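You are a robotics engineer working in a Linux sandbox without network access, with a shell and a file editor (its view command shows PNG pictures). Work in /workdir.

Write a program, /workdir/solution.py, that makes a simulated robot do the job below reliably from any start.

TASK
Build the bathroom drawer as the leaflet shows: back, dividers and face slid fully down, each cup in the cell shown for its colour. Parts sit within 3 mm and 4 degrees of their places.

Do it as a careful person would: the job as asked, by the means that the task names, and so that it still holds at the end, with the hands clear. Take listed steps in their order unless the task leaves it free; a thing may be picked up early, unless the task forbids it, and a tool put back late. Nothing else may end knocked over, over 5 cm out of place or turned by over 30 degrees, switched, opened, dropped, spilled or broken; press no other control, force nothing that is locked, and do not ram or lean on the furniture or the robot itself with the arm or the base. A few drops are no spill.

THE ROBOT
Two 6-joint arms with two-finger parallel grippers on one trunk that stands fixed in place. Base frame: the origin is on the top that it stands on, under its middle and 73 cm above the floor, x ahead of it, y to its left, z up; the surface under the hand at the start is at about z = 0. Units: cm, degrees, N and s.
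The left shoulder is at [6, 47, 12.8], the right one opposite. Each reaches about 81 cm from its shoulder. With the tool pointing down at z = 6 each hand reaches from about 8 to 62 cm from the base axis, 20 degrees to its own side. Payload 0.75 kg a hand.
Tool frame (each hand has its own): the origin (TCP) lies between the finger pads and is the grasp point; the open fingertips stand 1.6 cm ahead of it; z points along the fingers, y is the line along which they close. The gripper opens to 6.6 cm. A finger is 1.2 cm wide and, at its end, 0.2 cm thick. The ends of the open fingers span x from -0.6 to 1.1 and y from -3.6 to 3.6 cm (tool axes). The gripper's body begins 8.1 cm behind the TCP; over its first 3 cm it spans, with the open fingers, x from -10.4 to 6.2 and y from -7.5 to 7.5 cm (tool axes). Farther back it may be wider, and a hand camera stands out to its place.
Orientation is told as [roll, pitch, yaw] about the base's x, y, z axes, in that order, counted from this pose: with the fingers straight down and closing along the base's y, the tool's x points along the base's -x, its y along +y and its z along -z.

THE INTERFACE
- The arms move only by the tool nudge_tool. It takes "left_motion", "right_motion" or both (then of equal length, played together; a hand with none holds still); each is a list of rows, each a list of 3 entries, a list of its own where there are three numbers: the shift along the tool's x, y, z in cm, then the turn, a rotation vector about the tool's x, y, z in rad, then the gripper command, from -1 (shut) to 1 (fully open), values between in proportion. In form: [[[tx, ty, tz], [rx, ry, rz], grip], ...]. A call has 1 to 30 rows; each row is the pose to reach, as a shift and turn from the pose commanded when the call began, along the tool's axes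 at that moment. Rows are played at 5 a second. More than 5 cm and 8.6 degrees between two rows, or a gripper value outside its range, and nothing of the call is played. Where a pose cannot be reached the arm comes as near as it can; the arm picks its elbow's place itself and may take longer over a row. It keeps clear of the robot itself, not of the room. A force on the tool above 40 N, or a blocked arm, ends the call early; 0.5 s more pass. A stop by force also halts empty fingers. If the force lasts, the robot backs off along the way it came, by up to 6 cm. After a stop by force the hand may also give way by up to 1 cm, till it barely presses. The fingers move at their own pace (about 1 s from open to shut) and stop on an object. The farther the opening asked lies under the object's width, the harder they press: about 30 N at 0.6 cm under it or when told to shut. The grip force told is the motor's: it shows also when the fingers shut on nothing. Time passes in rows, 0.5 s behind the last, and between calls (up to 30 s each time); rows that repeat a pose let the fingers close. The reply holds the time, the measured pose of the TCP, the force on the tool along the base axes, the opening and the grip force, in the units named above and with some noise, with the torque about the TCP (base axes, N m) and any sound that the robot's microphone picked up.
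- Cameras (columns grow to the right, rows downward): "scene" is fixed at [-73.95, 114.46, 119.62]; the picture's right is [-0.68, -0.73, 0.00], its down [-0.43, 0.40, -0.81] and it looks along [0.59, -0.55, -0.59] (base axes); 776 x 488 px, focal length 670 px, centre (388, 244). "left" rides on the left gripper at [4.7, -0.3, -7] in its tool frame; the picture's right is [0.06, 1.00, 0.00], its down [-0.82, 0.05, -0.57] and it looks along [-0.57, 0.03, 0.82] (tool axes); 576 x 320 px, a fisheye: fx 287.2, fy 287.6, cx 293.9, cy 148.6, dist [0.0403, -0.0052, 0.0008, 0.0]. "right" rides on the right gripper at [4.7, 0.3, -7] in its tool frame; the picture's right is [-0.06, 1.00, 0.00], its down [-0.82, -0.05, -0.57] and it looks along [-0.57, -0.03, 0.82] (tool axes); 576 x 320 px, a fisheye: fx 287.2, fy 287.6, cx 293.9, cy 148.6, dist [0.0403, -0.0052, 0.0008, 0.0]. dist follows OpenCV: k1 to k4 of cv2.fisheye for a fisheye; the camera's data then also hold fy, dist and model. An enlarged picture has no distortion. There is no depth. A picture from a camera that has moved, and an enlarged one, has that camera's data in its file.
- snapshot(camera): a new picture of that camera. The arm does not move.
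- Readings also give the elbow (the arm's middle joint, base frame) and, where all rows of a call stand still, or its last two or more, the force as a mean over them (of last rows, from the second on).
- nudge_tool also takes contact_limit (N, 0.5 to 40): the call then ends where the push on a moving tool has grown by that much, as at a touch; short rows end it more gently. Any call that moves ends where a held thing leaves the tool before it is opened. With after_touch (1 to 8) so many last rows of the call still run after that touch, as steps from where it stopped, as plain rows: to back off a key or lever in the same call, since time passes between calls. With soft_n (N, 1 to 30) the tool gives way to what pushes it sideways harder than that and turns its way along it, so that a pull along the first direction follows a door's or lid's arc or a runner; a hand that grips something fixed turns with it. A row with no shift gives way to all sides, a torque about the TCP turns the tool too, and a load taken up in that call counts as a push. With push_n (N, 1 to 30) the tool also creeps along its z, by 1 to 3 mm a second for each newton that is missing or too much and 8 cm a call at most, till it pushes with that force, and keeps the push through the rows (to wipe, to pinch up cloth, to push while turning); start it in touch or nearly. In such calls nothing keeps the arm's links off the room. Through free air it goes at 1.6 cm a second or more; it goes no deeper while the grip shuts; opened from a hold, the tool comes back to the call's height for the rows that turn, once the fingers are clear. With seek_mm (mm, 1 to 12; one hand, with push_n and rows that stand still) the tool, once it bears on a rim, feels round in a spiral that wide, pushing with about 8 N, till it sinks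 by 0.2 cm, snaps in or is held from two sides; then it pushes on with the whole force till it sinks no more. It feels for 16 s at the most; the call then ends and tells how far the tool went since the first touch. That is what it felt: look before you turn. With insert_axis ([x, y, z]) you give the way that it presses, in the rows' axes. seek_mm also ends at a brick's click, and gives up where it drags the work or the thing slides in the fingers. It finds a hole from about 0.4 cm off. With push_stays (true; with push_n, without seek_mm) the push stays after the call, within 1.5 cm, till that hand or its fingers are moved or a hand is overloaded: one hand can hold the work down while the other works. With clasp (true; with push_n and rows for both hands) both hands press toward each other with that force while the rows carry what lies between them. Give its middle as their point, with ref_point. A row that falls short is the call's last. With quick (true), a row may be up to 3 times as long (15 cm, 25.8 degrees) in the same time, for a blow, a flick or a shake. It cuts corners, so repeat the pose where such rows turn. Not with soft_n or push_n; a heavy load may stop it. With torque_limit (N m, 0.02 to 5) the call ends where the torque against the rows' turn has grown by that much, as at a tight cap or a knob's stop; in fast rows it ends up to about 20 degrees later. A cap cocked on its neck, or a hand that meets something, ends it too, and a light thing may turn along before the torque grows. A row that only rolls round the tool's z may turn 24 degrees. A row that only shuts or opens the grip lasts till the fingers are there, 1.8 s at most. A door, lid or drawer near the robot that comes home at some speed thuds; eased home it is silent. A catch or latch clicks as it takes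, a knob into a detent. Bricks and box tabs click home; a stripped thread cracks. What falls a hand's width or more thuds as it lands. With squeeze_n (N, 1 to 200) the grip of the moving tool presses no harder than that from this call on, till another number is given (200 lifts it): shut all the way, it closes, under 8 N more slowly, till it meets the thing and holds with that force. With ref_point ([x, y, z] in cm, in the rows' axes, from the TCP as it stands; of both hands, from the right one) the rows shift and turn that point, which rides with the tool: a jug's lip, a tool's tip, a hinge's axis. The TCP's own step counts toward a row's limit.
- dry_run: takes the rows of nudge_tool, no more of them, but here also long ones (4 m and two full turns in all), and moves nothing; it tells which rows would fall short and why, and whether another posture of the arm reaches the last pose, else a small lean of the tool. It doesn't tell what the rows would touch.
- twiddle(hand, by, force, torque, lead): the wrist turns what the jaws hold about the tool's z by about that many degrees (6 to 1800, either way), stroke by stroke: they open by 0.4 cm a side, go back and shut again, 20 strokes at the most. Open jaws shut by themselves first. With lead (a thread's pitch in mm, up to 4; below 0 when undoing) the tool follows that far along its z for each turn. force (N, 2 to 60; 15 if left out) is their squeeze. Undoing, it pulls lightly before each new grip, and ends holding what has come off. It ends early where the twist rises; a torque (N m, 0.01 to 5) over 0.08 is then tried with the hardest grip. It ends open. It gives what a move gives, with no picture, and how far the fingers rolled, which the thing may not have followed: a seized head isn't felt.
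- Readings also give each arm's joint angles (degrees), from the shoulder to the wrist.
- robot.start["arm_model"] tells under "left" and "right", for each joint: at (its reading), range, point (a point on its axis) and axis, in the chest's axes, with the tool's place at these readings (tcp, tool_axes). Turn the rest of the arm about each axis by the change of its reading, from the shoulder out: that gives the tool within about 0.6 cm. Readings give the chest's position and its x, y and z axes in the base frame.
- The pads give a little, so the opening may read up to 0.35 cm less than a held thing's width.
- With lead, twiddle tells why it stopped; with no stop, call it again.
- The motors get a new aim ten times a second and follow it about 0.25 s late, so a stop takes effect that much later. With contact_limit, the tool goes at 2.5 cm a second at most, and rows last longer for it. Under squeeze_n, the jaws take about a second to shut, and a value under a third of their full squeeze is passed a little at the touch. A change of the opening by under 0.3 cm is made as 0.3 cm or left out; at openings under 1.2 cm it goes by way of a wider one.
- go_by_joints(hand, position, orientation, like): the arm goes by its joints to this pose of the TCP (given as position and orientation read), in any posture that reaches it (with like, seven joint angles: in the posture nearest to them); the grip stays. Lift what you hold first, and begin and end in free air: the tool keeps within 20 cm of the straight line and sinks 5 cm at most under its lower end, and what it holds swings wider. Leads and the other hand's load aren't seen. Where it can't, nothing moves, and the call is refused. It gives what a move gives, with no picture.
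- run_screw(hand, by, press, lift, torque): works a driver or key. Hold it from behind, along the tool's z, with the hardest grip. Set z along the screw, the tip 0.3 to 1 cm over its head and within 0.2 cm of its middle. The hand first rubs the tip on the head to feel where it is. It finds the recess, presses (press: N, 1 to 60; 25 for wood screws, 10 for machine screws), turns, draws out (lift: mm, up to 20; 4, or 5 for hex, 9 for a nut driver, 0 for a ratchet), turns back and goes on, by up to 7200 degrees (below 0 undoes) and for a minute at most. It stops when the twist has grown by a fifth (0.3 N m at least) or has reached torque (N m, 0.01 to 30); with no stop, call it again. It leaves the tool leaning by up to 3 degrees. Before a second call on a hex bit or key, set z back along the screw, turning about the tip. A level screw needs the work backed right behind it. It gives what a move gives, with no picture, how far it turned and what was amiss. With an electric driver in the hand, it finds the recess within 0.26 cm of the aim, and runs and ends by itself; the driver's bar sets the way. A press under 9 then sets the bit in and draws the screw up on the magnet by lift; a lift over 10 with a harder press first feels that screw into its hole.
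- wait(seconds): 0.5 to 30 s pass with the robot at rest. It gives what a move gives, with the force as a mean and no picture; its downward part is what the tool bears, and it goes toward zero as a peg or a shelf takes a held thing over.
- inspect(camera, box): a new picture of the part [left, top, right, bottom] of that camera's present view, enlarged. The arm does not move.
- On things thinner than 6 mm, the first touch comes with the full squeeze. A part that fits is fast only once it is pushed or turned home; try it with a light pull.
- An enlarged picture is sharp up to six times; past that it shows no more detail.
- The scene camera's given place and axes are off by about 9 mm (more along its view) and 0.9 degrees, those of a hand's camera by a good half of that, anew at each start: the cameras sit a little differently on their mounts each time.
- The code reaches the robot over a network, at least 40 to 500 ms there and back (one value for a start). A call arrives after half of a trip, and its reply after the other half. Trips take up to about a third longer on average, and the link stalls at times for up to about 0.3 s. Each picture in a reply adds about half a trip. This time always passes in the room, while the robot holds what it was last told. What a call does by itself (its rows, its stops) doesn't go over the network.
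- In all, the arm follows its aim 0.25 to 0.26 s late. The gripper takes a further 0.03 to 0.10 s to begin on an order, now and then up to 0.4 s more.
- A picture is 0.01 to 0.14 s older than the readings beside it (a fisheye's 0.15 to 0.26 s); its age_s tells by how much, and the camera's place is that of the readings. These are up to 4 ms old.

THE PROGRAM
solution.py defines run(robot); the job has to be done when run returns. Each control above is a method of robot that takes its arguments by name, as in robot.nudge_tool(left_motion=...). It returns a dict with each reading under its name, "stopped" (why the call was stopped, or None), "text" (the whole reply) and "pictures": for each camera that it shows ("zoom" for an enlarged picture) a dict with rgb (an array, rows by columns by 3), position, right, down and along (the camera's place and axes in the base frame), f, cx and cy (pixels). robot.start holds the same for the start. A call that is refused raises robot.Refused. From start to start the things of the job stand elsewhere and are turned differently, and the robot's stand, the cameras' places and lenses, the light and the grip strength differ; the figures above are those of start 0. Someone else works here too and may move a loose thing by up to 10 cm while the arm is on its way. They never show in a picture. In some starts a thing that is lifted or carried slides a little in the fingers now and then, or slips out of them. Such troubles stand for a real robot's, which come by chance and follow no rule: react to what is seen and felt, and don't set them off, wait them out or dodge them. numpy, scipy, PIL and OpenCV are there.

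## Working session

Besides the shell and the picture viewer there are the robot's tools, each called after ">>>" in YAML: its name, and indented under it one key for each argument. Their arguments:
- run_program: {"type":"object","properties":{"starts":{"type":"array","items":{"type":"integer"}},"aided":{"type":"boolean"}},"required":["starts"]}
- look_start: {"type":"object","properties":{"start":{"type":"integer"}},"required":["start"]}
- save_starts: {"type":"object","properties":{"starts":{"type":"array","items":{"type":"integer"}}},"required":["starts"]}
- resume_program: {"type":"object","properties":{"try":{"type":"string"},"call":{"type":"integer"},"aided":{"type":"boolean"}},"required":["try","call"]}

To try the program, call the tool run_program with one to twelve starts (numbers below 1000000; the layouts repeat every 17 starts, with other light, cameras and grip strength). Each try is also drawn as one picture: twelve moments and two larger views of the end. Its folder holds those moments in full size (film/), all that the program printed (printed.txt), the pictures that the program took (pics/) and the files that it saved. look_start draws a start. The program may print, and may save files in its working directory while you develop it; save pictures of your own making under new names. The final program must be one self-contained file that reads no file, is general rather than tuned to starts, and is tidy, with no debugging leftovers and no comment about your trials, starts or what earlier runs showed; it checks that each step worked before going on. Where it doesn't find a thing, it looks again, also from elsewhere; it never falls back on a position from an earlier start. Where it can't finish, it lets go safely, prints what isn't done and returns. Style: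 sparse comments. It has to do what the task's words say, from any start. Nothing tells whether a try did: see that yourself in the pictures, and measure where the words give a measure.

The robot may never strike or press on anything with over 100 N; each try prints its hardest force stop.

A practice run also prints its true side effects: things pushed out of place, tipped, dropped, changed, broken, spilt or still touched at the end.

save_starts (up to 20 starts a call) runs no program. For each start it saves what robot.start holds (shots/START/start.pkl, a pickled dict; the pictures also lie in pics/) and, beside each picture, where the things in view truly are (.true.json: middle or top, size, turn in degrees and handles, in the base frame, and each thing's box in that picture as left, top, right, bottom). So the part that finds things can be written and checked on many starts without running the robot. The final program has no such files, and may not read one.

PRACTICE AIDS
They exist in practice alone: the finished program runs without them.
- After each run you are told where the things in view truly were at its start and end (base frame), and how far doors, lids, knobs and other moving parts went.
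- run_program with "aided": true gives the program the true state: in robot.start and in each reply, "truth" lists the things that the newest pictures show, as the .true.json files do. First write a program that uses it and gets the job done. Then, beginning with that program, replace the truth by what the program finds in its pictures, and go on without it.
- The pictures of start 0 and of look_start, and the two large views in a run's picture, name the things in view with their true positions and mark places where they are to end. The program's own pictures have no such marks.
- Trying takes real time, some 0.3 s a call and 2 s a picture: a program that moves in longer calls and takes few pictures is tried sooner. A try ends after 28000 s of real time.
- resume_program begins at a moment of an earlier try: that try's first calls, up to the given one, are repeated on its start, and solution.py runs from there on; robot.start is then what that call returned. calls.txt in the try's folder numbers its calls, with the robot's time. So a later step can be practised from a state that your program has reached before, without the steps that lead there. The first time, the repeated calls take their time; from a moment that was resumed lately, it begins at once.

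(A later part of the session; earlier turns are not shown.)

```bash
cd /workdir && cat src/h_find.py src/f_scene.py
```

```text
# ---------------------------------------------------------------- finding loose things

def resting_poses(body):
    if body is CUP:
        turns = [rz(a) for a in range(0, 90, 15)] + [rz(a) @ ry(88) for a in range(0, 360, 15)]
    elif body is FACE:
        turns = [rz(a) @ rx(t) for a in range(0, 360, 6) for t in (0, 65, 80, 105, 124, -90)]
    else:
        turns = [rz(a) @ rx(t) for a in range(0, 180, 6) for t in (0, 180, 90, -90, 70, -70, 110, -110)]
    return [resting(body, R) for R in turns]


def look_alikes(thing):
    """Poses that fill the same space as the thing's own but differ from it."""
    body = thing.body
    if body is CUP:
        turns = [np.eye(3), rx(180), rx(90), rx(-90), ry(90), ry(-90)]
    else:
        turns = [np.eye(3)] if body is BACK else [np.eye(3), ry(180)]
    middle = body.middle if body is CUP else body.solid[0].mean(0)
    return [thing.T @ pose(middle - R @ middle, R) for R in turns]


def tealness(colours):
    r, g, b = np.asarray(colours, float).T + 8
    return np.log((g + b) / (2 * r))


CUP_WALLS = np.array([rz(a) @ (x, y, z) for a in range(0, 360, 90) for x in (2.1, 2.6) for y in (-1, 0, 1) for z in (3.5, 4.5, 5.4)])
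CELLS = list(itertools.product(range(4), range(3)))


class Finder(Scene):
    def sighted(self, arm, things):
        return arm.picture(np.vstack([apply(t.T, t.body.corners) for t in things]))

    def go_to_best(self, arm, options):
        for q, _ in options[:5]:
            try:
                self.go(arm, q, 2.5)
                return True
            except NoWay:
                continue
        return False

    def vantages(self, arm, things, also=()):
        """Postures from which the camera tells most about the poses of some things, best first."""
        blank = arm.blank_view()
        size = max(np.linalg.norm(t.body.high - t.body.low) for t in things)
        options = self.viewpoints(arm, things[0].middle, (14 + 0.25 * size, 23 + 0.4 * size), (20, 85), 70, 3, also)

        def doubt(option):
            blank.T = option[1]
            grazing = 1 - abs(unit(blank.T[:3, 3] - things[0].middle) @ things[0].T[:3, 1])
            stale = sum(math.exp(-(np.linalg.norm(eye - blank.T[:3, 3]) / 12) ** 2) for eye in self.eyes)
            return (sum(vagueness(blank, t, self.things) for t in things) * (1 + np.abs(option[0] - arm.q).max() / 500)
                    * (1 + 2 * grazing ** 2 * (things[0].body is not CUP)) * (1 + stale))
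        return sorted(options, key=doubt)

    def nearer_first(self, point):
        return sorted(self.arms, key=lambda arm: np.linalg.norm(point - arm.given.shoulder))

    def view_thing(self, thing):
        """A close picture of a thing by whichever free hand can take one."""
        for arm in self.nearer_first(thing.middle):
            if not arm.held:
                if not arm.other.held:
                    self.park(arm.other)
                if self.go_to_best(arm, self.vantages(arm, [thing])):
                    return self.sighted(arm, [thing])
        raise NoWay(f"no camera can be brought to the {thing.name}")

    def view_spot(self, point, count, steep=(45, 88)):
        """Wide pictures of a spot from different sides."""
        views = []
        for arm in self.nearer_first(point):
            if arm.held:
                continue
            if not arm.other.held:
                self.park(arm.other)
            options = self.viewpoints(arm, point, (26, 36), steep, 40, 4)
            while options and len(views) < count:
                options.sort(key=lambda o: -min([np.linalg.norm(o[1][:3, 3] - v.T[:3, 3]) for v in views] + [30]) - o[1][2, 3] / 4)
                if not self.go_to_best(arm, options):
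                    break
                views.append(arm.picture())
            if len(views) == count:
                break
        return views

    def refit(self, views, thing, shift=0.4, turn=3.0, poses=None):
        """Fits a loose thing to the pictures, from its pose or the best of several; returns how well it fits."""
        others, results = [t for t in self.things if t is not thing], []
        for T in poses or [thing.T]:
            thing.T = T
            search([(v, thing) for v in views], Free(thing, thing.middle, [shift, shift, 0.6 * shift], turn), others, 6, 1500, 3)
            fit, shown = fit_of(views, thing, others), sum(len(visible_samples(v, thing, others)) for v in views)
            results.append((fit, (fit - 0.35) * shown, thing.T))
        fit, _, thing.T = max(results, key=lambda r: r[1])
        dbg(views, [thing], others, f"refit {thing.name} " + " ".join(f"{r[0]:.2f}" for r in results))  #D
        return fit

    def find_loose(self, views, body, spots, known, count, apart):
        """Fitted poses of a loose body that lie clear of known things, with their fits, best first."""
        for view in views:
            explain(view, known)
        found, room = [], Room([t for t in known if t.body is not BOARD] + [self.stands])
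        for T in self.candidates(views, body, resting_poses(body), spots, count, apart):
            thing = Thing(body, T)
            best = self.facing(views, thing.middle, 3)
            turn = 9 if body is CUP else 4
            search([(v, thing) for v in best], Free(thing, thing.middle, [0.6, 0.6, 0.4], turn), known, 4, 1200, 2)
            if room.clearance(moved_balls(thing.T, body_balls(body))) > -1:
                found.append((fit_of(self.facing(views, thing.middle, 4), thing, known), thing))
        for view in views:
            explain(view, [])
        return sorted(found, key=lambda f: -f[0])

    def examine(self, thing):
        """Looks closely at a loose thing; tells whether it is there."""
        view = self.view_thing(thing)
        before = thing.T
        if self.refit([view], thing, 0.5, 7 if thing.body is CUP else 2, look_alikes(thing)) < 0.55:
            thing.T = before
            return False
        if thing.body is CUP:
            points = apply(thing.T, CUP_WALLS)
            seen = view.shows(view.project(points))
            for other in self.things:
                seen &= ~hidden_by(other.body.boxes, other.T, points, view.T[:3, 3])
            if seen.sum() < 4:
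                return False
            thing.colour = "teal" if np.median(tealness(view.colours(view.project(points[seen])))) > 0.18 else "white"
            print("  cup", thing.colour, np.median(tealness(view.colours(view.project(points[seen])))).round(2), thing.middle.round(1))  #D
        return True

    def discover(self, views, body, name, spots, wanted):
        """Adds up to so many things of a kind that the pictures suggest and a close look confirms."""
        found, tried = [], []
        for fit, thing in self.find_loose(views, body, spots, self.things, wanted + 3, 4 if body is CUP else 3):
            if fit > 0.42 and all(np.linalg.norm(thing.middle - t.middle) > 4 for t in tried):
                thing.name = name
                tried.append(thing)
        self.things += tried
        for thing in tried:
            if len(found) < wanted and self.examine(thing):
                found.append(thing)
            else:
                self.things.remove(thing)
        return found

    def seek(self, body, name, near, wanted=1, views=()):
        """Looks for things of a kind, first round a spot and then all over the top."""
        step, found = 0.8 if body is CUP else 1.2, []
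        further = sorted(([x, y, 2] for x in (20, 36) for y in range(-44, 45, 22)), key=lambda p: np.linalg.norm(p - near))
        for k, spot in enumerate([near] * (1 + bool(views)) + further):
            old = k == 0 and views
            reach = 30 if old and body is CUP else 16
            spots = grid((max(spot[0] - reach, 3), min(spot[0] + reach, 52)), (spot[1] - reach, spot[1] + reach), step)
            pictures = self.facing(views, near, 7 if body is CUP else 4) if old else self.view_spot(np.array(spot, float), 2)
            if pictures:
                found += self.discover(pictures, body, name, spots, wanted - len(found))
            if len(found) == wanted:
                break
        return found

    def find_leaflet(self):
        R = ry(-60) @ rz(-90)
        rests = [pose([*-(rz(a) @ R @ LEAFLET.middle)[:2], 0.33], rz(a) @ R) for a in range(-15, 16, 3)]
        spots, views = grid((48, 68), (-50, 60), 0.8), list(self.views)
        for y in (None, 32, 20, 44, 0, -20, -40):
            if y is not None:
                views = self.view_spot(np.array([50.0, y, 8]), 2, (25, 55))
            for view in views:
                explain(view, self.things)
            scores = sweep(views, LEAFLET, rests, spots, 6, 120)
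            k, n = np.unravel_index(scores.argmax(), scores.shape)
            leaflet = Thing(LEAFLET, shifted(rests[k], spots[n]), "leaflet")
            best = sorted(views, key=lambda v: -len(visible_samples(v, leaflet, self.things)))[:4]
            fit = search([(v, leaflet) for v in best], sliding(leaflet, leaflet.middle, 0.6, 2), self.things, 4, 600)
            print("  leaflet", y, round(fit, 2), leaflet.T[:3, 3].round(1))  #D
            if fit > 0.48:
                pattern = self.read_leaflet(leaflet)
                if pattern:
                    self.things.append(leaflet)
                    return pattern
        raise Trouble("the leaflet could not be read")

    def read_leaflet(self, leaflet):
        """The colour that the drawing from above shows for each cell that takes a cup."""
        cells = np.array([(11.95 + 1.985 * column, 5 + 1.985 * row, 0) for column, row in CELLS])
        middle = apply(leaflet.T, cells.mean(0))
        arm = self.nearer_first(middle)[0]
        self.park(arm.other)
        options = self.viewpoints(arm, middle, (22, 30), (25, 60), 60, 3)
        if not self.go_to_best(arm, sorted(options, key=lambda o: -unit(o[1][:3, 3] - middle) @ leaflet.T[:3, 2])):
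            return None
        view = arm.picture(apply(leaflet.T, [(4, -1, 0), (23, -1, 0), (4, 16, 0), (23, 16, 0)]))
        fit = search([(view, leaflet)], Free(leaflet, middle, 0.4, 1), self.things, 6, 2500)
        patch = np.array([(x, y, 0) for x in (-0.35, 0, 0.35) for y in (-0.35, 0, 0.35)])
        uv = view.project(apply(leaflet.T, cells[:, None] + patch))
        shades = np.median(tealness(view.colours(uv)).reshape(len(CELLS), -1), 1)
        order = np.argsort(-shades)
        steps = -np.diff(shades[order])
        dbg([view], [leaflet], self.things, f"leaflet {fit:.2f} {shades[order].round(2)}")  #D
        if fit < 0.5 or not view.shows(uv).all() or min(steps[1], steps[3]) < 2 * max(steps[0], steps[2], 0.06):
            return None
        return {CELLS[k]: colour for k, colour in zip(order, ("teal", "teal", "white", "white"))}

    def take_stock(self):
        """Finds every part of the kit and reads where the cups go."""
        self.survey()
        checkpoint(self, "surveyed")  #D
        self.find_parts()

    def find_parts(self):
        self.pattern = self.find_leaflet()
        self.unseen = [lump([((8, -70, 0), (70, 70, 9))])]
        for thing in [t for t in self.things if t.body in (BACK, LONG, SHORT, FACE)]:
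            if fit_of(self.views, thing, self.things) < (0.55 if thing.body is FACE else 0.3):
                self.things.remove(thing)
                self.seek(thing.body, thing.name, thing.middle, 1, self.views)
        self.seek(CUP, "cup", apply(self.board.T, [-5, 26, 3]), 4, self.views)
        self.unseen = []


# ---------------------------------------------------------------- looking round

def level(T, z):
    return pose([T[0, 3], T[1, 3], z], rz(yaw_of(T)))


def sliding(owners, pivot, shift, turn):
    return Free(owners, pivot, [shift, shift, 1e-3], [1e-3, 1e-3, turn])


class Scene:
    """What is known of the work top, and the moves that take the cameras round it."""

    def __init__(self, robot):
        self.left, self.right = self.arms = Arm(robot, "left"), Arm(robot, "right")
        self.left.other, self.right.other = self.right, self.left
        self.stands = stands(self.arms)
        self.rng = np.random.default_rng(0)
        self.unseen = [lump([((8, -70, 0), (70, 70, 13)), ((47, -70, 0), (70, 70, 29)), ((33, 50, 0), (70, 90, 20))])]
        self.things, self.missing, self.views, self.eyes = [], [], [], []
        self.board = self.shell = None

    def obstacles(self, arm, without=()):
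        things = [t for t in self.things if t is not arm.held and t not in without]
        return [self.stands] + self.unseen + things + arm_things(arm.other)

    def go(self, arm, q, margin=2.5):
        if not arm.anchored:
            arm.anchor()
        way = None if q is None else find_way(arm, q, Room(self.obstacles(arm)), margin)
        if way is None:
            raise NoWay(f"no free way for the {arm.side} arm")
        try:
            arm.travel(way)
        except Trouble:
            arm.setbacks.append(q)
            raise

    def park(self, arm):
        side = np.sign(arm.given.shoulder[1])
        q = arm.linkage.ik(pose([20, 38 * side, 30], rz(-35 * side) @ DOWN))
        if np.abs(q - arm.q).max() > 4:
            self.go(arm, q, 3)

    def viewpoints(self, arm, target, distance, steep, count=200, margin=3.0, also=()):
        """Free arm postures whose camera has the target in the clear part of its view."""
        room, hand = Room(self.obstacles(arm) + list(also)), carried_balls(arm)
        found = []
        for _ in range(20 * count):
            around, roll = self.rng.uniform(0, 360, 2)
            toward = -(rz(around) @ ry(-self.rng.uniform(*steep)))[:, 0]
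            R = axes_zy(toward, rz(roll) @ EX + 0.01 * EZ) @ rx(-self.rng.uniform(15, 22))
            camera = pose(target - toward * self.rng.uniform(*distance), R)
            q = arm.linkage.ik(camera @ inv(arm.linkage.mount), 7)
            if q is None or abs(q[3]) > 120 or arm.crowding(q) or arm.shunning(q) > 0.5:
                continue
            if room.clearance(arm_balls(arm, q, hand)) > margin:
                found.append((q, camera))
                if len(found) == count:
                    break
        return found

    def wide_look(self, arm, target, first=False):
        """A wide picture from a posture unlike the earlier ones, so that it also tells about the arm."""
        options = self.viewpoints(arm, target, (38, 44) if first else (27, 36), (65, 90) if first else (48, 88), 40, 4.5)
        if not options:
            return None
        earlier = [v.q for v in self.views if v.arm is arm]
        if first:
            q = max(options, key=lambda o: abs(o[1][1, 0]) - np.abs(o[0] - arm.q).max() / 300)[0]
        else:
            def novelty(option):
                apart = np.abs(np.array(earlier + [arm.q]) - option[0]) / [25, 30, 30, 45, 30, 90]
                return np.minimum(apart, 1).sum(1).min() - np.abs(option[0] - arm.q).max() / 150
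            q = max(options, key=novelty)[0]
        self.go(arm, q, 4)
        return arm.picture()

    def find_mount(self, arm, view):
        """Where the camera sits on the hand, from the fingertips that it sees."""
        placed = view.T, view.others
        view.T, view.blocked, view.others = arm.linkage.given_mount, np.zeros_like(view.blocked), []
        pairs, free = [(view, Thing(make_fingers(arm.width), np.eye(4)))], Free(view, view.T[:3, 3], 0.55, 0.5)
        fit = search(pairs, free, blur=6, count=5000)
        found = view.T, whitener(refine(pairs, [free], (), (3, 2.5)), 0.03, 0.05)
        (view.T, view.others), view.maps = placed, {}
        if fit < 0.6:
            return False
        self.mounts[arm] = found
        return True

    def find_board(self, view):
        board = Thing(BOARD, pose([31, 0, 0]), "board")
        kit = [board] + [Thing(body, board.T @ pose([x, y, BOARD_TOP]), name) for name, body, (x, y) in RACKS]
        tries = []
        for y in (-8, -4, 0, 4, 8):
            free = Free(kit, view.T[:3, 3], [1.2, 2, 1], [2, 2.5, 4])
            start = [t.T for t in kit], free.pivot, free.moved
            for thing in kit:
                thing.T = shifted(thing.T, y * EY)
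            tries.append((search([(view, t) for t in kit], free, kit, 8, 8000, 3), board.T))
            restore(free, start)
        fit, found = max(tries, key=lambda t: t[0])
        if fit < 0.36:
            return False
        move = level(found, 0) @ inv(board.T)
        for thing in kit:
            thing.T = move @ thing.T
        view.T = board.T @ inv(found) @ view.T
        self.board, self.things = board, kit
        return True

    def register(self, view, doubt):
        """Finds the camera's true pose from the kit's edges."""
        free = Free(view, view.arm.tool[:3, 3], 0.3 + 0.4 * doubt, 0.6 + 2.2 * doubt)
        view.fit = search([(view, t) for t in self.things], free, self.things, 8, int(2500 + 7000 * doubt ** 2))
        view.maps = {}
        return view.fit > 0.36

    def adjust(self):
        """Refits cameras and things together, then the arms to the cameras."""
        loose = [t for t in self.things if t.body in (SHELL, FACE) and fit_of(self.views, t, self.things) > 0.45]
        pairs = [(v, t) for v in self.views for t in self.things if t.body not in (FACE, CUP, LEAFLET) or t in loose]
        frees = [Free(v, v.T[:3, 3], 1, 2) for v in self.views] + [sliding(t, t.middle, 0.5, 2) for t in loose]
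        covariance = refine(pairs, frees, self.things, (4, 2.5, 2.5))
        for k, view in enumerate(self.views):
            view.weight = whitener(3 * covariance[6 * k:6 * k + 6, 6 * k:6 * k + 6], 0.03, 0.07)
        self.calibrate()

    def calibrate(self):
        frame, misfit = calibrate(self.arms, self.views, self.mounts)
        for owner in self.things + self.views:
            owner.T = frame @ owner.T
        return misfit

    def ground(self, points):
        inside = (np.abs(apply(inv(self.board.T), points)[..., :2]) < BOARD.high[:2]).all(-1)
        return np.where(inside, BOARD_TOP, 0.0)

    def candidates(self, views, body, rests, spots, count, apart, variants=3, blur=6):
        """The likeliest poses of a body, a few unlike ones for each of the best spots."""
        spots = spots + np.outer(self.ground(spots), EZ)
        scores, found = sweep(views, body, rests, spots, blur), []
        turns = np.array([[gap(a, b)[1] for b in rests] for a in rests])
        for _ in range(count):
            near = np.linalg.norm(spots - spots[scores.max(0).argmax()], axis=1) < apart
            local = scores * near
            for _ in range(variants):
                k, n = np.unravel_index(local.argmax(), local.shape)
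                found.append(shifted(rests[k], spots[n]))
                local[turns[k] < 50] = 0
                if not local.any():
                    break
            scores[:, near] = 0
        return found

    def facing(self, views, point, count):
        """The pictures that show a point best."""
        def merit(view):
            uv = view.project(point + 4 * np.vstack([np.eye(3), -np.eye(3)]))
            return view.shows(uv).mean() - np.linalg.norm(view.T[:3, 3] - point) / 150
        return sorted((v for v in views if v.shows(v.project(point))), key=merit)[::-1][:count]

    def shell_guesses(self, views, middle, turns, known):
        x, y, _ = middle
        for view in views:
            explain(view, known)
        rests, spots = [resting(SHELL, rz(a)) for a in turns], grid((x - 14.5, x + 14.5), (y - 18, y + 18), 1.0)
        guesses = self.candidates(views, SHELL, rests, spots, 3, 2, 3, 7)
        for view in views:
            explain(view, [])
        return [level(T, BOARD_TOP) for T in guesses]

    def find_shell(self, views):
        known = [t for t in self.things if t.body is not SHELL]
        views, found = self.facing(views, self.board.middle, 5) or views, []
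        for T in self.shell_guesses(views, self.board.middle, range(0, 360, 5), known):
            shell = Thing(SHELL, T)
            found.append((search([(v, shell) for v in views], sliding(shell, shell.middle, 0.7, 2.5), known, 4, 600), shell.T))
        fit, T = max(found, key=lambda f: f[0])
        if fit < 0.42:
            return False
        if self.shell is None:
            self.shell = Thing(SHELL, T, "shell")
            self.things.append(self.shell)
        self.shell.T = T
        return True

    def survey(self):
        self.mounts = {}
        for arm in self.arms:
            self.park(arm)
        spots = {self.left: [(0, 8), (-8, 24), (4, 30), (0, 2), (-12, 36), (-10, 12), (2, 16)],
                 self.right: [(0, -8), (0, -28), (-4, -36), (0, -2), (4, -30), (-8, -14), (2, -16)]}
        for arm in self.right, self.left:
            taken = 0
            for x, y in spots[arm] * 2:
                target = apply(self.board.T if self.board else pose([31, 0, 0]), [x, y, 3])
                view = self.wide_look(arm, target, taken == 0)
                if view is None:
                    continue
                if arm not in self.mounts and self.find_mount(arm, view):
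                    self.calibrate()
                    view.T = arm.linkage.fk(view.q) @ arm.linkage.mount
                view.blocked = arm.finger_mask(view)
                doubt = 0.2 if self.board is None else (1.5, 1.2, 1, 0.7, 0.5)[min(taken, 4)]
                if (self.board or self.find_board(view)) and self.register(view, doubt):
                    self.views.append(view)
                    taken += 1
                    if self.shell is None:
                        self.find_shell(self.views[-3:])
                    self.adjust()
                if taken == len(spots[arm]):
                    break
            if taken < 4 or arm not in self.mounts:
                raise Trouble(f"the {arm.side} camera does not show the kit")
            self.park(arm)
        if not self.find_shell(self.views):
            raise Trouble("the drawer shell was not found")
        for view in self.views:
            view.T = view.arm.linkage.fk(view.q) @ view.arm.linkage.mount
        self.adjust()
```

```bash
cd /workdir && cat src/d_arm.py src/e_plan.py
```

```text
# ---------------------------------------------------------------- the arms

class Trouble(Exception):
    """A step could not be done as planned."""


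class NoWay(Trouble):
    """A move could not be planned, so nothing has moved."""


class Linkage:
    """An arm as it truly is: the given chain plus errors in joints, base, lengths and camera mount."""

    SPREAD = np.array([1.2, 0.8, 0.8, 3.5, 2.5, 4.5] + [0.5] * 3 + [0.4] * 2 + [0.07] * 2 + [0.55] * 3 + [0.5] * 3)

    def __init__(self, given, given_mount, errors=np.zeros(19)):
        self.given, self.given_mount, self.errors = given, given_mount, errors
        self.chain = copy.copy(given)
        self.chain.upper += errors[11]
        self.chain.fore += errors[12]
        self.chain.limits = np.column_stack([given.limits[:, 0] + np.maximum(errors[:6], 0),
                                             given.limits[:, 1] + np.minimum(errors[:6], 0)])
        self.chain.limits[4, 0] = 8
        self.base = pose(given.shoulder + errors[6:9], rot(rad([*errors[9:11], 0]))) @ pose(-given.shoulder)
        self.unbase = inv(self.base)
        self.mount = pose(given_mount[:3, 3] + errors[13:16], rot(rad(errors[16:])) @ given_mount[:3, :3])

    def links(self, q):
        elbow, wrist, T = self.chain.links(q + self.errors[:6])
        return apply(self.base, elbow), apply(self.base, wrist), self.base @ T

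    def fk(self, q):
        return self.base @ self.chain.fk(q + self.errors[:6])

    def ik(self, T, margin=3.0):
        q = self.chain.ik(self.unbase @ T, margin=margin)
        return None if q is None else q - self.errors[:6]


class Arm:
    """Moves one arm along joint paths, leading its soft, sticky joints by their sag and play."""

    SAG = np.array([0, 0.35, 0.35, 1.7, 0.9, 0])
    PLAY = np.array([0.3, 0.42, 0.28, 0.15, 0.2, 0.36])
    PLAY_BY_LOAD = np.array([0, 0.1, 0.1, 0, 0, 0])

    def __init__(self, robot, side):
        self.robot, self.side, self.other = robot, side, None
        self.given = Chain(robot.start["arm_model"][side], robot.start["chest position"])
        self.note(robot.start)
        self.lens = {k: v for k, v in robot.start["pictures"][side].items() if k != "rgb"}
        self.linkage = Linkage(self.given, inv(self.read) @ camera_pose(self.lens))
        self.opening = self.width
        self.held = self.in_hand = self.grip = None
        self.bias, self.setbacks = np.zeros(6), []
        self.guess_aim()

    def note(self, reply):
        side = self.side
        self.read = tool_pose(reply[side + "_position"], reply[side + "_orientation"])
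        self.q = self.joints_at(self.read, np.delete(reply[side + "_joint angles"], 2))
        self.width = reply[side + "_grip_width"]
        self.force = np.array(reply[side + "_contact_force"])

    def joints_at(self, T, near):
        q = self.given.ik(T, near, margin=-1)
        return q if q is not None and np.abs(q - near).max() < 5 else np.array(near, float)

    def call(self, control, **arguments):
        reply = getattr(self.robot, control)(**arguments)
        for arm in (self, self.other):
            arm.note(reply)
            if arm.held:
                arm.held.T = arm.tool @ arm.in_hand
        return reply

    @property
    def tool(self):
        return self.linkage.fk(self.q)

    def slack(self, q):
        """How far gravity drags each joint from its aim, and the half width of its play."""
        def energy(angles):
            elbow, wrist, T = self.given.links(angles)
            return (0.9 * elbow[2] + 1.6 * wrist[2] + 9 * T[2, 2]) / 30
        here, load = energy(q), np.zeros(6)
        for j in range(1, 5):
            load[j] = (here - energy(q + 0.1 * np.eye(6)[j])) / rad(0.1)
        return self.SAG * load, self.PLAY + self.PLAY_BY_LOAD * np.abs(load)

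    def guess_aim(self):
        self.lean = np.zeros(6)
        self.aim, self.anchored = self.q - self.slack(self.q)[0], False

    def anchor(self):
        """Makes the commanded pose known again; only in free air."""
        T = self.given.fk(self.aim)
        try:
            self.call("go_by_joints", hand=self.side, position=T[:3, 3].tolist(),
                      orientation=tool_angles(T).tolist(), like=np.insert(self.aim, 2, 0).tolist())
            self.anchored = True
        except self.robot.Refused:
            pass

    def rows(self, start, poses):
        grip = float(np.clip(self.opening / 3.3 - 1, -1, 1))
        return [[D[:3, 3].tolist(), rotvec(D[:3, :3]).tolist(), grip] for D in inv(start) @ np.array(poses)]

    def shunning(self, q):
        """How like a posture is to those where a move has failed."""
        return sum(math.exp(-(np.abs(q - bad)[:5].max() / 20) ** 2) for bad in self.setbacks)

    def crowding(self, q):
        """How far the hand's body is within the range where the robot may keep it from its own foot."""
        body = apply(self.given.fk(q), -10 * EZ)
        return max(0, 24.5 - np.linalg.norm(body - self.given.shoulder + 10 * EZ))

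    def permits(self, path, margin=0.0):
        """Whether the robot would let the arm pass through these postures, also a little nearer to its foot."""
        if not any(map(self.crowding, path)):
            return True
        way = np.array([*np.linspace(self.q, path[0], 31 - len(path))[1:-1], *path])
        way[:, 5] = np.clip(way[:, 5], self.q[5] - 172, self.q[5] + 172)  # a dry run follows half a turn at most
        poses = [self.given.fk(q - self.slack(q)[0] + self.bias) for q in way]
        poses = [shifted(T, margin * unit((self.given.shoulder - T[:3, 3]) * (1, 1, 0))) for T in poses]
        try:
            text = self.robot.dry_run(**{self.side + "_motion": self.rows(self.given.fk(self.aim), poses)})["text"]
        except self.robot.Refused:
            return True
        short = re.search(r"fall short: row (?:\d+, )*(\d+)", text)
        return not short or int(short.group(1)) <= len(way) - len(path)

    def play(self, aims, **options):
        """Sends joint aims as rows."""
        poses, kept = [self.given.fk(self.aim)], [self.aim]
        for aim in aims:
            start, (far, turn) = kept[-1], gap(poses[-1], self.given.fk(aim))
            n = max(1, math.ceil(max(far / 4.7, turn / 8)))
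            kept += [start + (aim - start) * (k + 1) / n for k in range(n)]
            poses += [self.given.fk(a) for a in kept[-n:]]
        for first in range(0, len(poses) - 1, 30):
            rows = self.rows(poses[first], poses[first + 1:first + 31])
            reply = self.call("nudge_tool", **{self.side + "_motion": rows}, **options)
            self.aim = kept[first + len(rows)]
            short = "out of reach" in reply["text"] or np.abs(self.aim - self.q).max() > 7
            if reply["stopped"] or short:
                self.setbacks += [self.q] * (not reply["stopped"])
                self.guess_aim()
                raise Trouble(f"the {self.side} arm was stopped: {reply['stopped'] or 'it fell short'}")

    def follow(self, path, touching=False, **options):
        aims, q, lean, start = [], self.q, self.lean, self.q
        sag, play = self.slack(q)
        moved = np.zeros(6, bool)
        for target in path:
            moving = np.abs(target - q) > 0.035
            moved |= moving
            lean, q = np.where(moving, np.sign(target - q), lean), np.where(moving, target, q)
            sag, play = self.slack(q)
            aims.append(np.where(moved, q - sag + self.bias + lean * play, self.aim))
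        self.play(aims, **options)
        if not touching:
            lead = self.aim - self.q + sag
            slid = moved & (np.abs(self.q - start) > 0.06)
            self.bias += 0.3 * (np.where(slid, lead - lean * play, np.clip(self.bias, lead - play, lead + play)) - self.bias)
            self.lean = lean

    def shiver(self, path, amounts, **options):
        """Follows a path with every joint's aim swinging across its play, which frees the joints to yield."""
        aims = []
        for k, (q, amount) in enumerate(zip(path, amounts)):
            sag, play = self.slack(q)
            swing = 1 - 2 * ((k + np.array([0, 1, 3, 2, 1, 2])) // 2 % 2)
            aims.append(q - sag + self.bias + amount * play * swing)
        self.lean = np.zeros(6)
        self.play(aims, **options)

    def joint_path(self, poses):
        path = [self.linkage.ik(T, 0.2) for T in poses]
        if any(q is None for q in path) or np.abs(np.diff([self.q] + path, axis=0)).max() > 25:
            raise NoWay(f"the {self.side} arm cannot make a straight move")
        return path

    def line(self, T, step):
        start = self.tool
        far, angle = gap(start, T)
        n = max(1, math.ceil(max(far, angle / 3) / step))
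        return self.joint_path([blend(start, T, (k + 1) / n) for k in range(n)])

    def move(self, T, step=0.8, **options):
        path = self.line(T, step)
        self.follow(path + path[-1:], **options)

    def ease(self, path):
        """Follows a path through a close fit."""
        self.shiver(path + path[-1:] * 4, [1.2] * len(path) + [0.9, 0.7, 0.5, 0])

    def settle(self, T, within, tries):
        """Comes to rest at a pose in free air, in the middle of each joint's play."""
        q, = self.joint_path([T])
        for _ in range(tries):
            self.shiver([q] * 15, [*np.linspace(1.45, 0.45, 14), 0])
            error = q - self.q
            self.bias = self.bias + 0.85 * error - 0.6 * np.clip(error, -0.2, 0.2)
            print("    settle", delta(T, self.tool), self.bias)  #D
            far, angle = gap(self.tool, T)
            if far < within and angle < 3 * within:
                break

    def travel(self, corners):
        path, q = [], self.q
        for corner in corners:
            far, angle = gap(self.given.fk(q), self.given.fk(corner))
            rows = max(far / 3.6, angle / 6.0, np.abs(corner - q).max() / 6.5)
            n = math.ceil(rows) + 2
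            speed = np.minimum(1, np.minimum(np.arange(n) + 0.7, np.arange(n, 0, -1) - 0.5) / 2)
            path += [q + (corner - q) * t for t in np.cumsum(speed) / speed.sum()]
            q = corner
        self.follow(path)

    def set_grip(self, opening, squeeze=200):
        rows = 2 + int(abs(opening - self.width) / 1.5)
        self.opening = opening
        self.play([self.aim] * rows, squeeze_n=squeeze)

    def to_fisheye(self, C):
        radial = np.hypot(C[:, 0], C[:, 1]) + 1e-9
        theta = np.arctan2(radial, C[:, 2])
        bent = theta * np.polyval([*self.lens["dist"][::-1], 1], theta ** 2)
        return self.lens["f"] * C[:, :2] * (bent / radial)[:, None] + [self.lens["cx"], self.lens["cy"]]

    def finger_mask(self, view):
        mask = np.zeros(view.blocked.shape, np.uint8)
        for sign in (-1, 1):
            corners = [(x, sign * (self.width / 2 + y), 1.65 - d) for d in (0, 5.2, 7.4)
                       for x in (-0.15 - 0.365 * d, 0.85 + 0.21 * d) for y in (0.07 * d, 0.24 + 0.46 * d)]
            uv = view.pixels(apply(inv(self.linkage.mount), corners))
            cv2.fillConvexPoly(mask, cv2.convexHull(np.clip(uv, -9000, 9000).astype(np.int32)), 1)
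        return cv2.dilate(mask, np.ones((11, 11))) > 0

    def blank_view(self):
        """An empty stand-in for a picture, to judge a viewpoint by."""
        view = View(dict(self.lens, rgb=np.zeros((400, 400, 3)), f=300, cx=200, cy=300))
        view.blocked, view.others = self.finger_mask(view), arm_things(self.other)
        return view

    def picture(self, points=None):
        """An enlarged picture round the given world points, or a wide one."""
        self.call("wait", seconds=0.5)
        uv, least = np.array([[-0.8, -0.4], [0.8, -0.3]]), 0.2
        if points is not None:
            C = apply(inv(self.tool @ self.linkage.mount), points)
            uv = np.clip(C[:, :2] / np.maximum(C[:, 2:], 1), [-1, -1.1], [1, 0.6])
            least = np.clip(9 / C[:, 2].mean(), 0.2, 0.8)
        middle = np.maximum((uv.min(0) + uv.max(0)) / 2, [-1, -0.42])
        half = max(np.abs(uv - middle).max() + 0.06, least)
        strip = self.to_fisheye(np.array([[middle[0] + s * half, middle[1], 1] for s in (-1, 0, 1)]))
        box = np.clip([strip.min(0) - [0, 12], strip.max(0) + [0, 12]], 0, [576, 320]).astype(int).ravel().tolist()
        view = View(self.robot.inspect(camera=self.side, box=box)["pictures"]["zoom"])
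        view.arm, view.q = self, self.joints_at(view.read @ inv(self.linkage.given_mount), self.q)
        view.T = self.linkage.fk(view.q) @ self.linkage.mount
        view.blocked, view.others = self.finger_mask(view), arm_things(self.other)
        return view


def pose_error(A, B):
    return np.concatenate([A[:3, 3] - B[:3, 3], rotvec(A[:3, :3] @ B[:3, :3].T)])


def whitener(covariance, shift, turn):
    return np.linalg.cholesky(inv(covariance + np.diag([shift ** 2] * 3 + [rad(turn) ** 2] * 3))).T


def calibrate(arms, views, mounts):
    """Fits both arms to the camera poses found from the kit; returns the shift that brings the kit's frame to theirs."""
    def parts(x):
        links = {arm: Linkage(arm.given, arm.linkage.given_mount, e) for arm, e in zip(arms, x[3:].reshape(2, -1))}
        return links, pose([x[0], x[1], 0], rz(x[2]))

    def residuals(x):
        links, frame = parts(x)
        r = [v.weight @ pose_error(links[v.arm].fk(v.q) @ links[v.arm].mount, frame @ v.T) for v in views]
        r += [weight @ pose_error(links[arm].mount, mount) for arm, (mount, weight) in mounts.items()]
        return np.concatenate(r)

    spread = np.concatenate([[9, 9, 15], Linkage.SPREAD, Linkage.SPREAD])
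    x = np.concatenate([np.zeros(3)] + [arm.linkage.errors for arm in arms])
    trust = 1.0
    for k in range(6):
        r = residuals(x)
        if k < 2:
            J = np.column_stack([(residuals(x + d) - r) / 1e-3 for d in 1e-3 * np.eye(len(x))])
        else:
            trust = np.repeat(1 / (1 + (r.reshape(-1, 6) ** 2).mean(1) / 4), 6)
        H = (J.T * trust) @ J + np.diag(spread ** -2)
        x = x - np.linalg.solve(H, J.T @ (trust * r) + x / spread ** 2)
    links, frame = parts(x)
    for arm in arms:
        arm.linkage = links[arm]
    return frame, np.sqrt((residuals(x).reshape(-1, 6) ** 2).mean(1))


# ---------------------------------------------------------------- keeping clear

HAND_BOXES = [((-2.8, -7.6, -11), (2.8, 7.6, -7.8)), ((-3.5, -3, -20), (3.5, 3, -8)),
              ((-10.8, -2.6, -14.2), (-3, 2.6, -9.2)), ((2, -1.6, -11), (6.1, 1.6, -6.6))]


def lump(boxes, T=np.eye(4)):
    return Thing(Body(boxes, [((0, 0, 0), (0, 0, 0.1))]), T)


def balls_in(box, radius):
    """Balls (x, y, z, radius) that nearly fill a box."""
    low, high = np.array(box, float)
    radius = min(radius, 0.62 * (high - low).min())
    axes = [np.linspace(a + 0.75 * radius, b - 0.75 * radius, 1 + math.ceil((b - a - 1.5 * radius) / max(1.5 * radius, 0.9)))
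            if b - a > 1.7 * radius else [(a + b) / 2] for a, b in zip(low, high)]
    return [(*p, radius) for p in itertools.product(*axes)]


def finger_span(depth):
    """A finger's x range and thickness at this distance from its tip."""
    return -0.2 - 0.365 * depth, 0.85 + 0.21 * depth, min(0.24 + 0.44 * depth, 2.7)


PALM = [b for box, radius in zip(HAND_BOXES, (2, 3.6, 2, 1.4)) for b in balls_in(box, radius)]
PALM_BALLS = len(PALM)


@functools.lru_cache(maxsize=64)
def hand_balls(width):
    balls = list(PALM)
    for depth in (0.1, 0.5, 1.0, 1.6, 2.3, 3.1, 4.1, 5.3, 6.8, 8.3):
        low, high, thick = finger_span(min(depth, 7.2))
        radius = thick / 2
        for x in np.linspace(low + 0.7 * radius, high - 0.7 * radius, 3):
            balls += [(x, sign * (width / 2 + radius), 1.62 - depth, radius) for sign in (-1, 1)]
    return np.array(balls)


@functools.lru_cache(maxsize=64)
def hand_body(width):
    boxes = list(HAND_BOXES)
    for near, far in ((0, 1.2), (1.2, 2.8), (2.8, 5), (5, 9.4)):
        low, high, thick = finger_span(min(far, 7.2))
        boxes += mirrored([((low, width / 2, 1.7 - near), (high, width / 2 + thick, 1.6 - far))], (1, -1, 1))
    return lump(boxes).body


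@functools.lru_cache(maxsize=None)
def body_balls(body):
    return np.array([b for box in body.solid for b in balls_in(box, 1.0)])


def moved_balls(T, balls):
    return np.column_stack([apply(T, balls[:, :3]), balls[:, 3]])


def bar(a, b, radius):
    along = b - a
    R = axes_zy(along, np.cross(EZ, along) + 1e-6 * EY)
    return lump([((-radius, -radius, -0.7 * radius), (radius, radius, np.linalg.norm(along) + 0.7 * radius))], pose(a, R))


def arm_things(arm, q=None, width=None):
    elbow, wrist, T = arm.linkage.links(arm.q if q is None else q)
    hand = Thing(hand_body(round(arm.width if width is None else width, 1)), T)
    return [hand, bar(elbow, wrist, 4.5), bar(arm.given.shoulder, elbow, 4)]


def stands(arms):
    """The top that the robot stands on, its post and its arms' feet."""
    boxes = [((-60, -120, -10), (120, 120, 0)), ((-6, -6, 0), (5.5, 6, 14)), ((-25, -5, 0), (3, 5, 90))]
    for arm in arms:
        x, y, _ = arm.given.shoulder
        boxes += [((x - a, y - b, 0), (x + a, y + b, z)) for a, b, z in
                  ((10.3, 4.5, 1.2), (4.5, 10.3, 1.2), (8, 8, 1.2), (6.6, 3.5, 16), (3.5, 6.6, 16), (5.3, 5.3, 16))]
        boxes.append(((x - 22, y - 6, 0), (x, y + 6, 8)))
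    return lump(boxes)


class Room:
    """Distances from balls to the solid boxes of some things."""

    def __init__(self, things):
        self.axes = np.concatenate([np.tile(t.T[:3, :3].T, (len(t.body.solid), 1)) for t in things])
        middles = np.concatenate([apply(t.T, t.body.solid.mean(1)) for t in things])
        self.offset = (self.axes * np.repeat(middles, 3, axis=0)).sum(1)[:, None].astype(np.float32)
        self.half = np.concatenate([np.diff(t.body.solid, axis=1).ravel() / 2 for t in things])[:, None].astype(np.float32)
        self.axes = self.axes.astype(np.float32)

    def distances(self, balls):
        balls = balls.astype(np.float32)
        d = np.maximum(np.abs(self.axes @ balls[:, :3].T - self.offset) - self.half, 0)
        d *= d
        return np.sqrt((d[0::3] + d[1::3] + d[2::3]).min(0)) - balls[:, 3]

    def clearance(self, balls):
        return float(self.distances(balls).min())


def arm_balls(arm, q, hand):
    elbow, wrist, T = arm.linkage.links(q)
    links = np.column_stack([elbow + np.outer(np.linspace(0, 1, 7), wrist - elbow), np.full(7, 5.0)])
    return np.vstack([moved_balls(T, hand), links])


def carried_balls(arm):
    hand = hand_balls(round(arm.width, 1))
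    return np.vstack([hand, moved_balls(arm.in_hand, body_balls(arm.held.body))]) if arm.held else hand


def find_way(arm, goal, room, margin):
    """Corners of a short joint path to the goal that keeps the margin, or None."""
    hand, levers = carried_balls(arm), rad(np.array([55, 55, 42, 24, 24, 15]))

    def clear(q):
        return room.clearance(arm_balls(arm, q, hand))

    def length(a, b):
        return float(np.linalg.norm((a - b) * levers))

    def passable(i, j):
        a, b, total, s = nodes[i], nodes[j], length(nodes[i], nodes[j]), 0
        while s < total:
            room_here = clear(a + (b - a) * s / total)
            need = min(margin, free[i] + 0.15 * s - 0.1, free[j] + 0.15 * (total - s) - 0.1)
            if room_here < need:
                return False
            s += max(0.8, room_here - need)
        return arm.permits(np.linspace(a, b, 17)[1:])

    nodes = [arm.q, goal]
    free = [clear(q) for q in nodes]
    if passable(0, 1):
        return [goal]
    rng, ends, known = np.random.default_rng(2), [arm.linkage.fk(q) for q in nodes], {(0, 1): False}
    for spread in (0, 12, 30):
        extra = [arm.linkage.ik(shifted(T, up * EZ + back * unit(arm.given.shoulder - T[:3, 3])))
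                 for T in ends for up in (3, 7, 13, 20) for back in (0, 7)] if not spread else []
        for t in rng.random(50):
            q = nodes[0] + (goal - nodes[0]) * t + rng.normal(size=6) * spread
            q[1:3] -= rng.random(2) * (30, 15)
            extra.append(q if arm.linkage.chain.room(q) > 8 else None)
        for q in extra:
            if q is not None and clear(q) > margin and not arm.crowding(q):
                nodes.append(q), free.append(margin + 1)
        heap, done = [(0, 0, 0, (0,))], set()
        while heap:
            _, cost, i, route = heapq.heappop(heap)
            if i in done:
                continue
            if i:
                if route[-2:] not in known:
                    known[route[-2:]] = passable(*route[-2:])
                if not known[route[-2:]]:
                    continue
            if i == 1:
                return [nodes[k] for k in route[1:]]
            done.add(i)
            for j in set(range(len(nodes))) - done if len(route) < 5 else {1}:
                step = cost + length(nodes[i], nodes[j]) + 6
                heapq.heappush(heap, (step + length(nodes[j], goal), step, j, route + (j,)))
    return None
```

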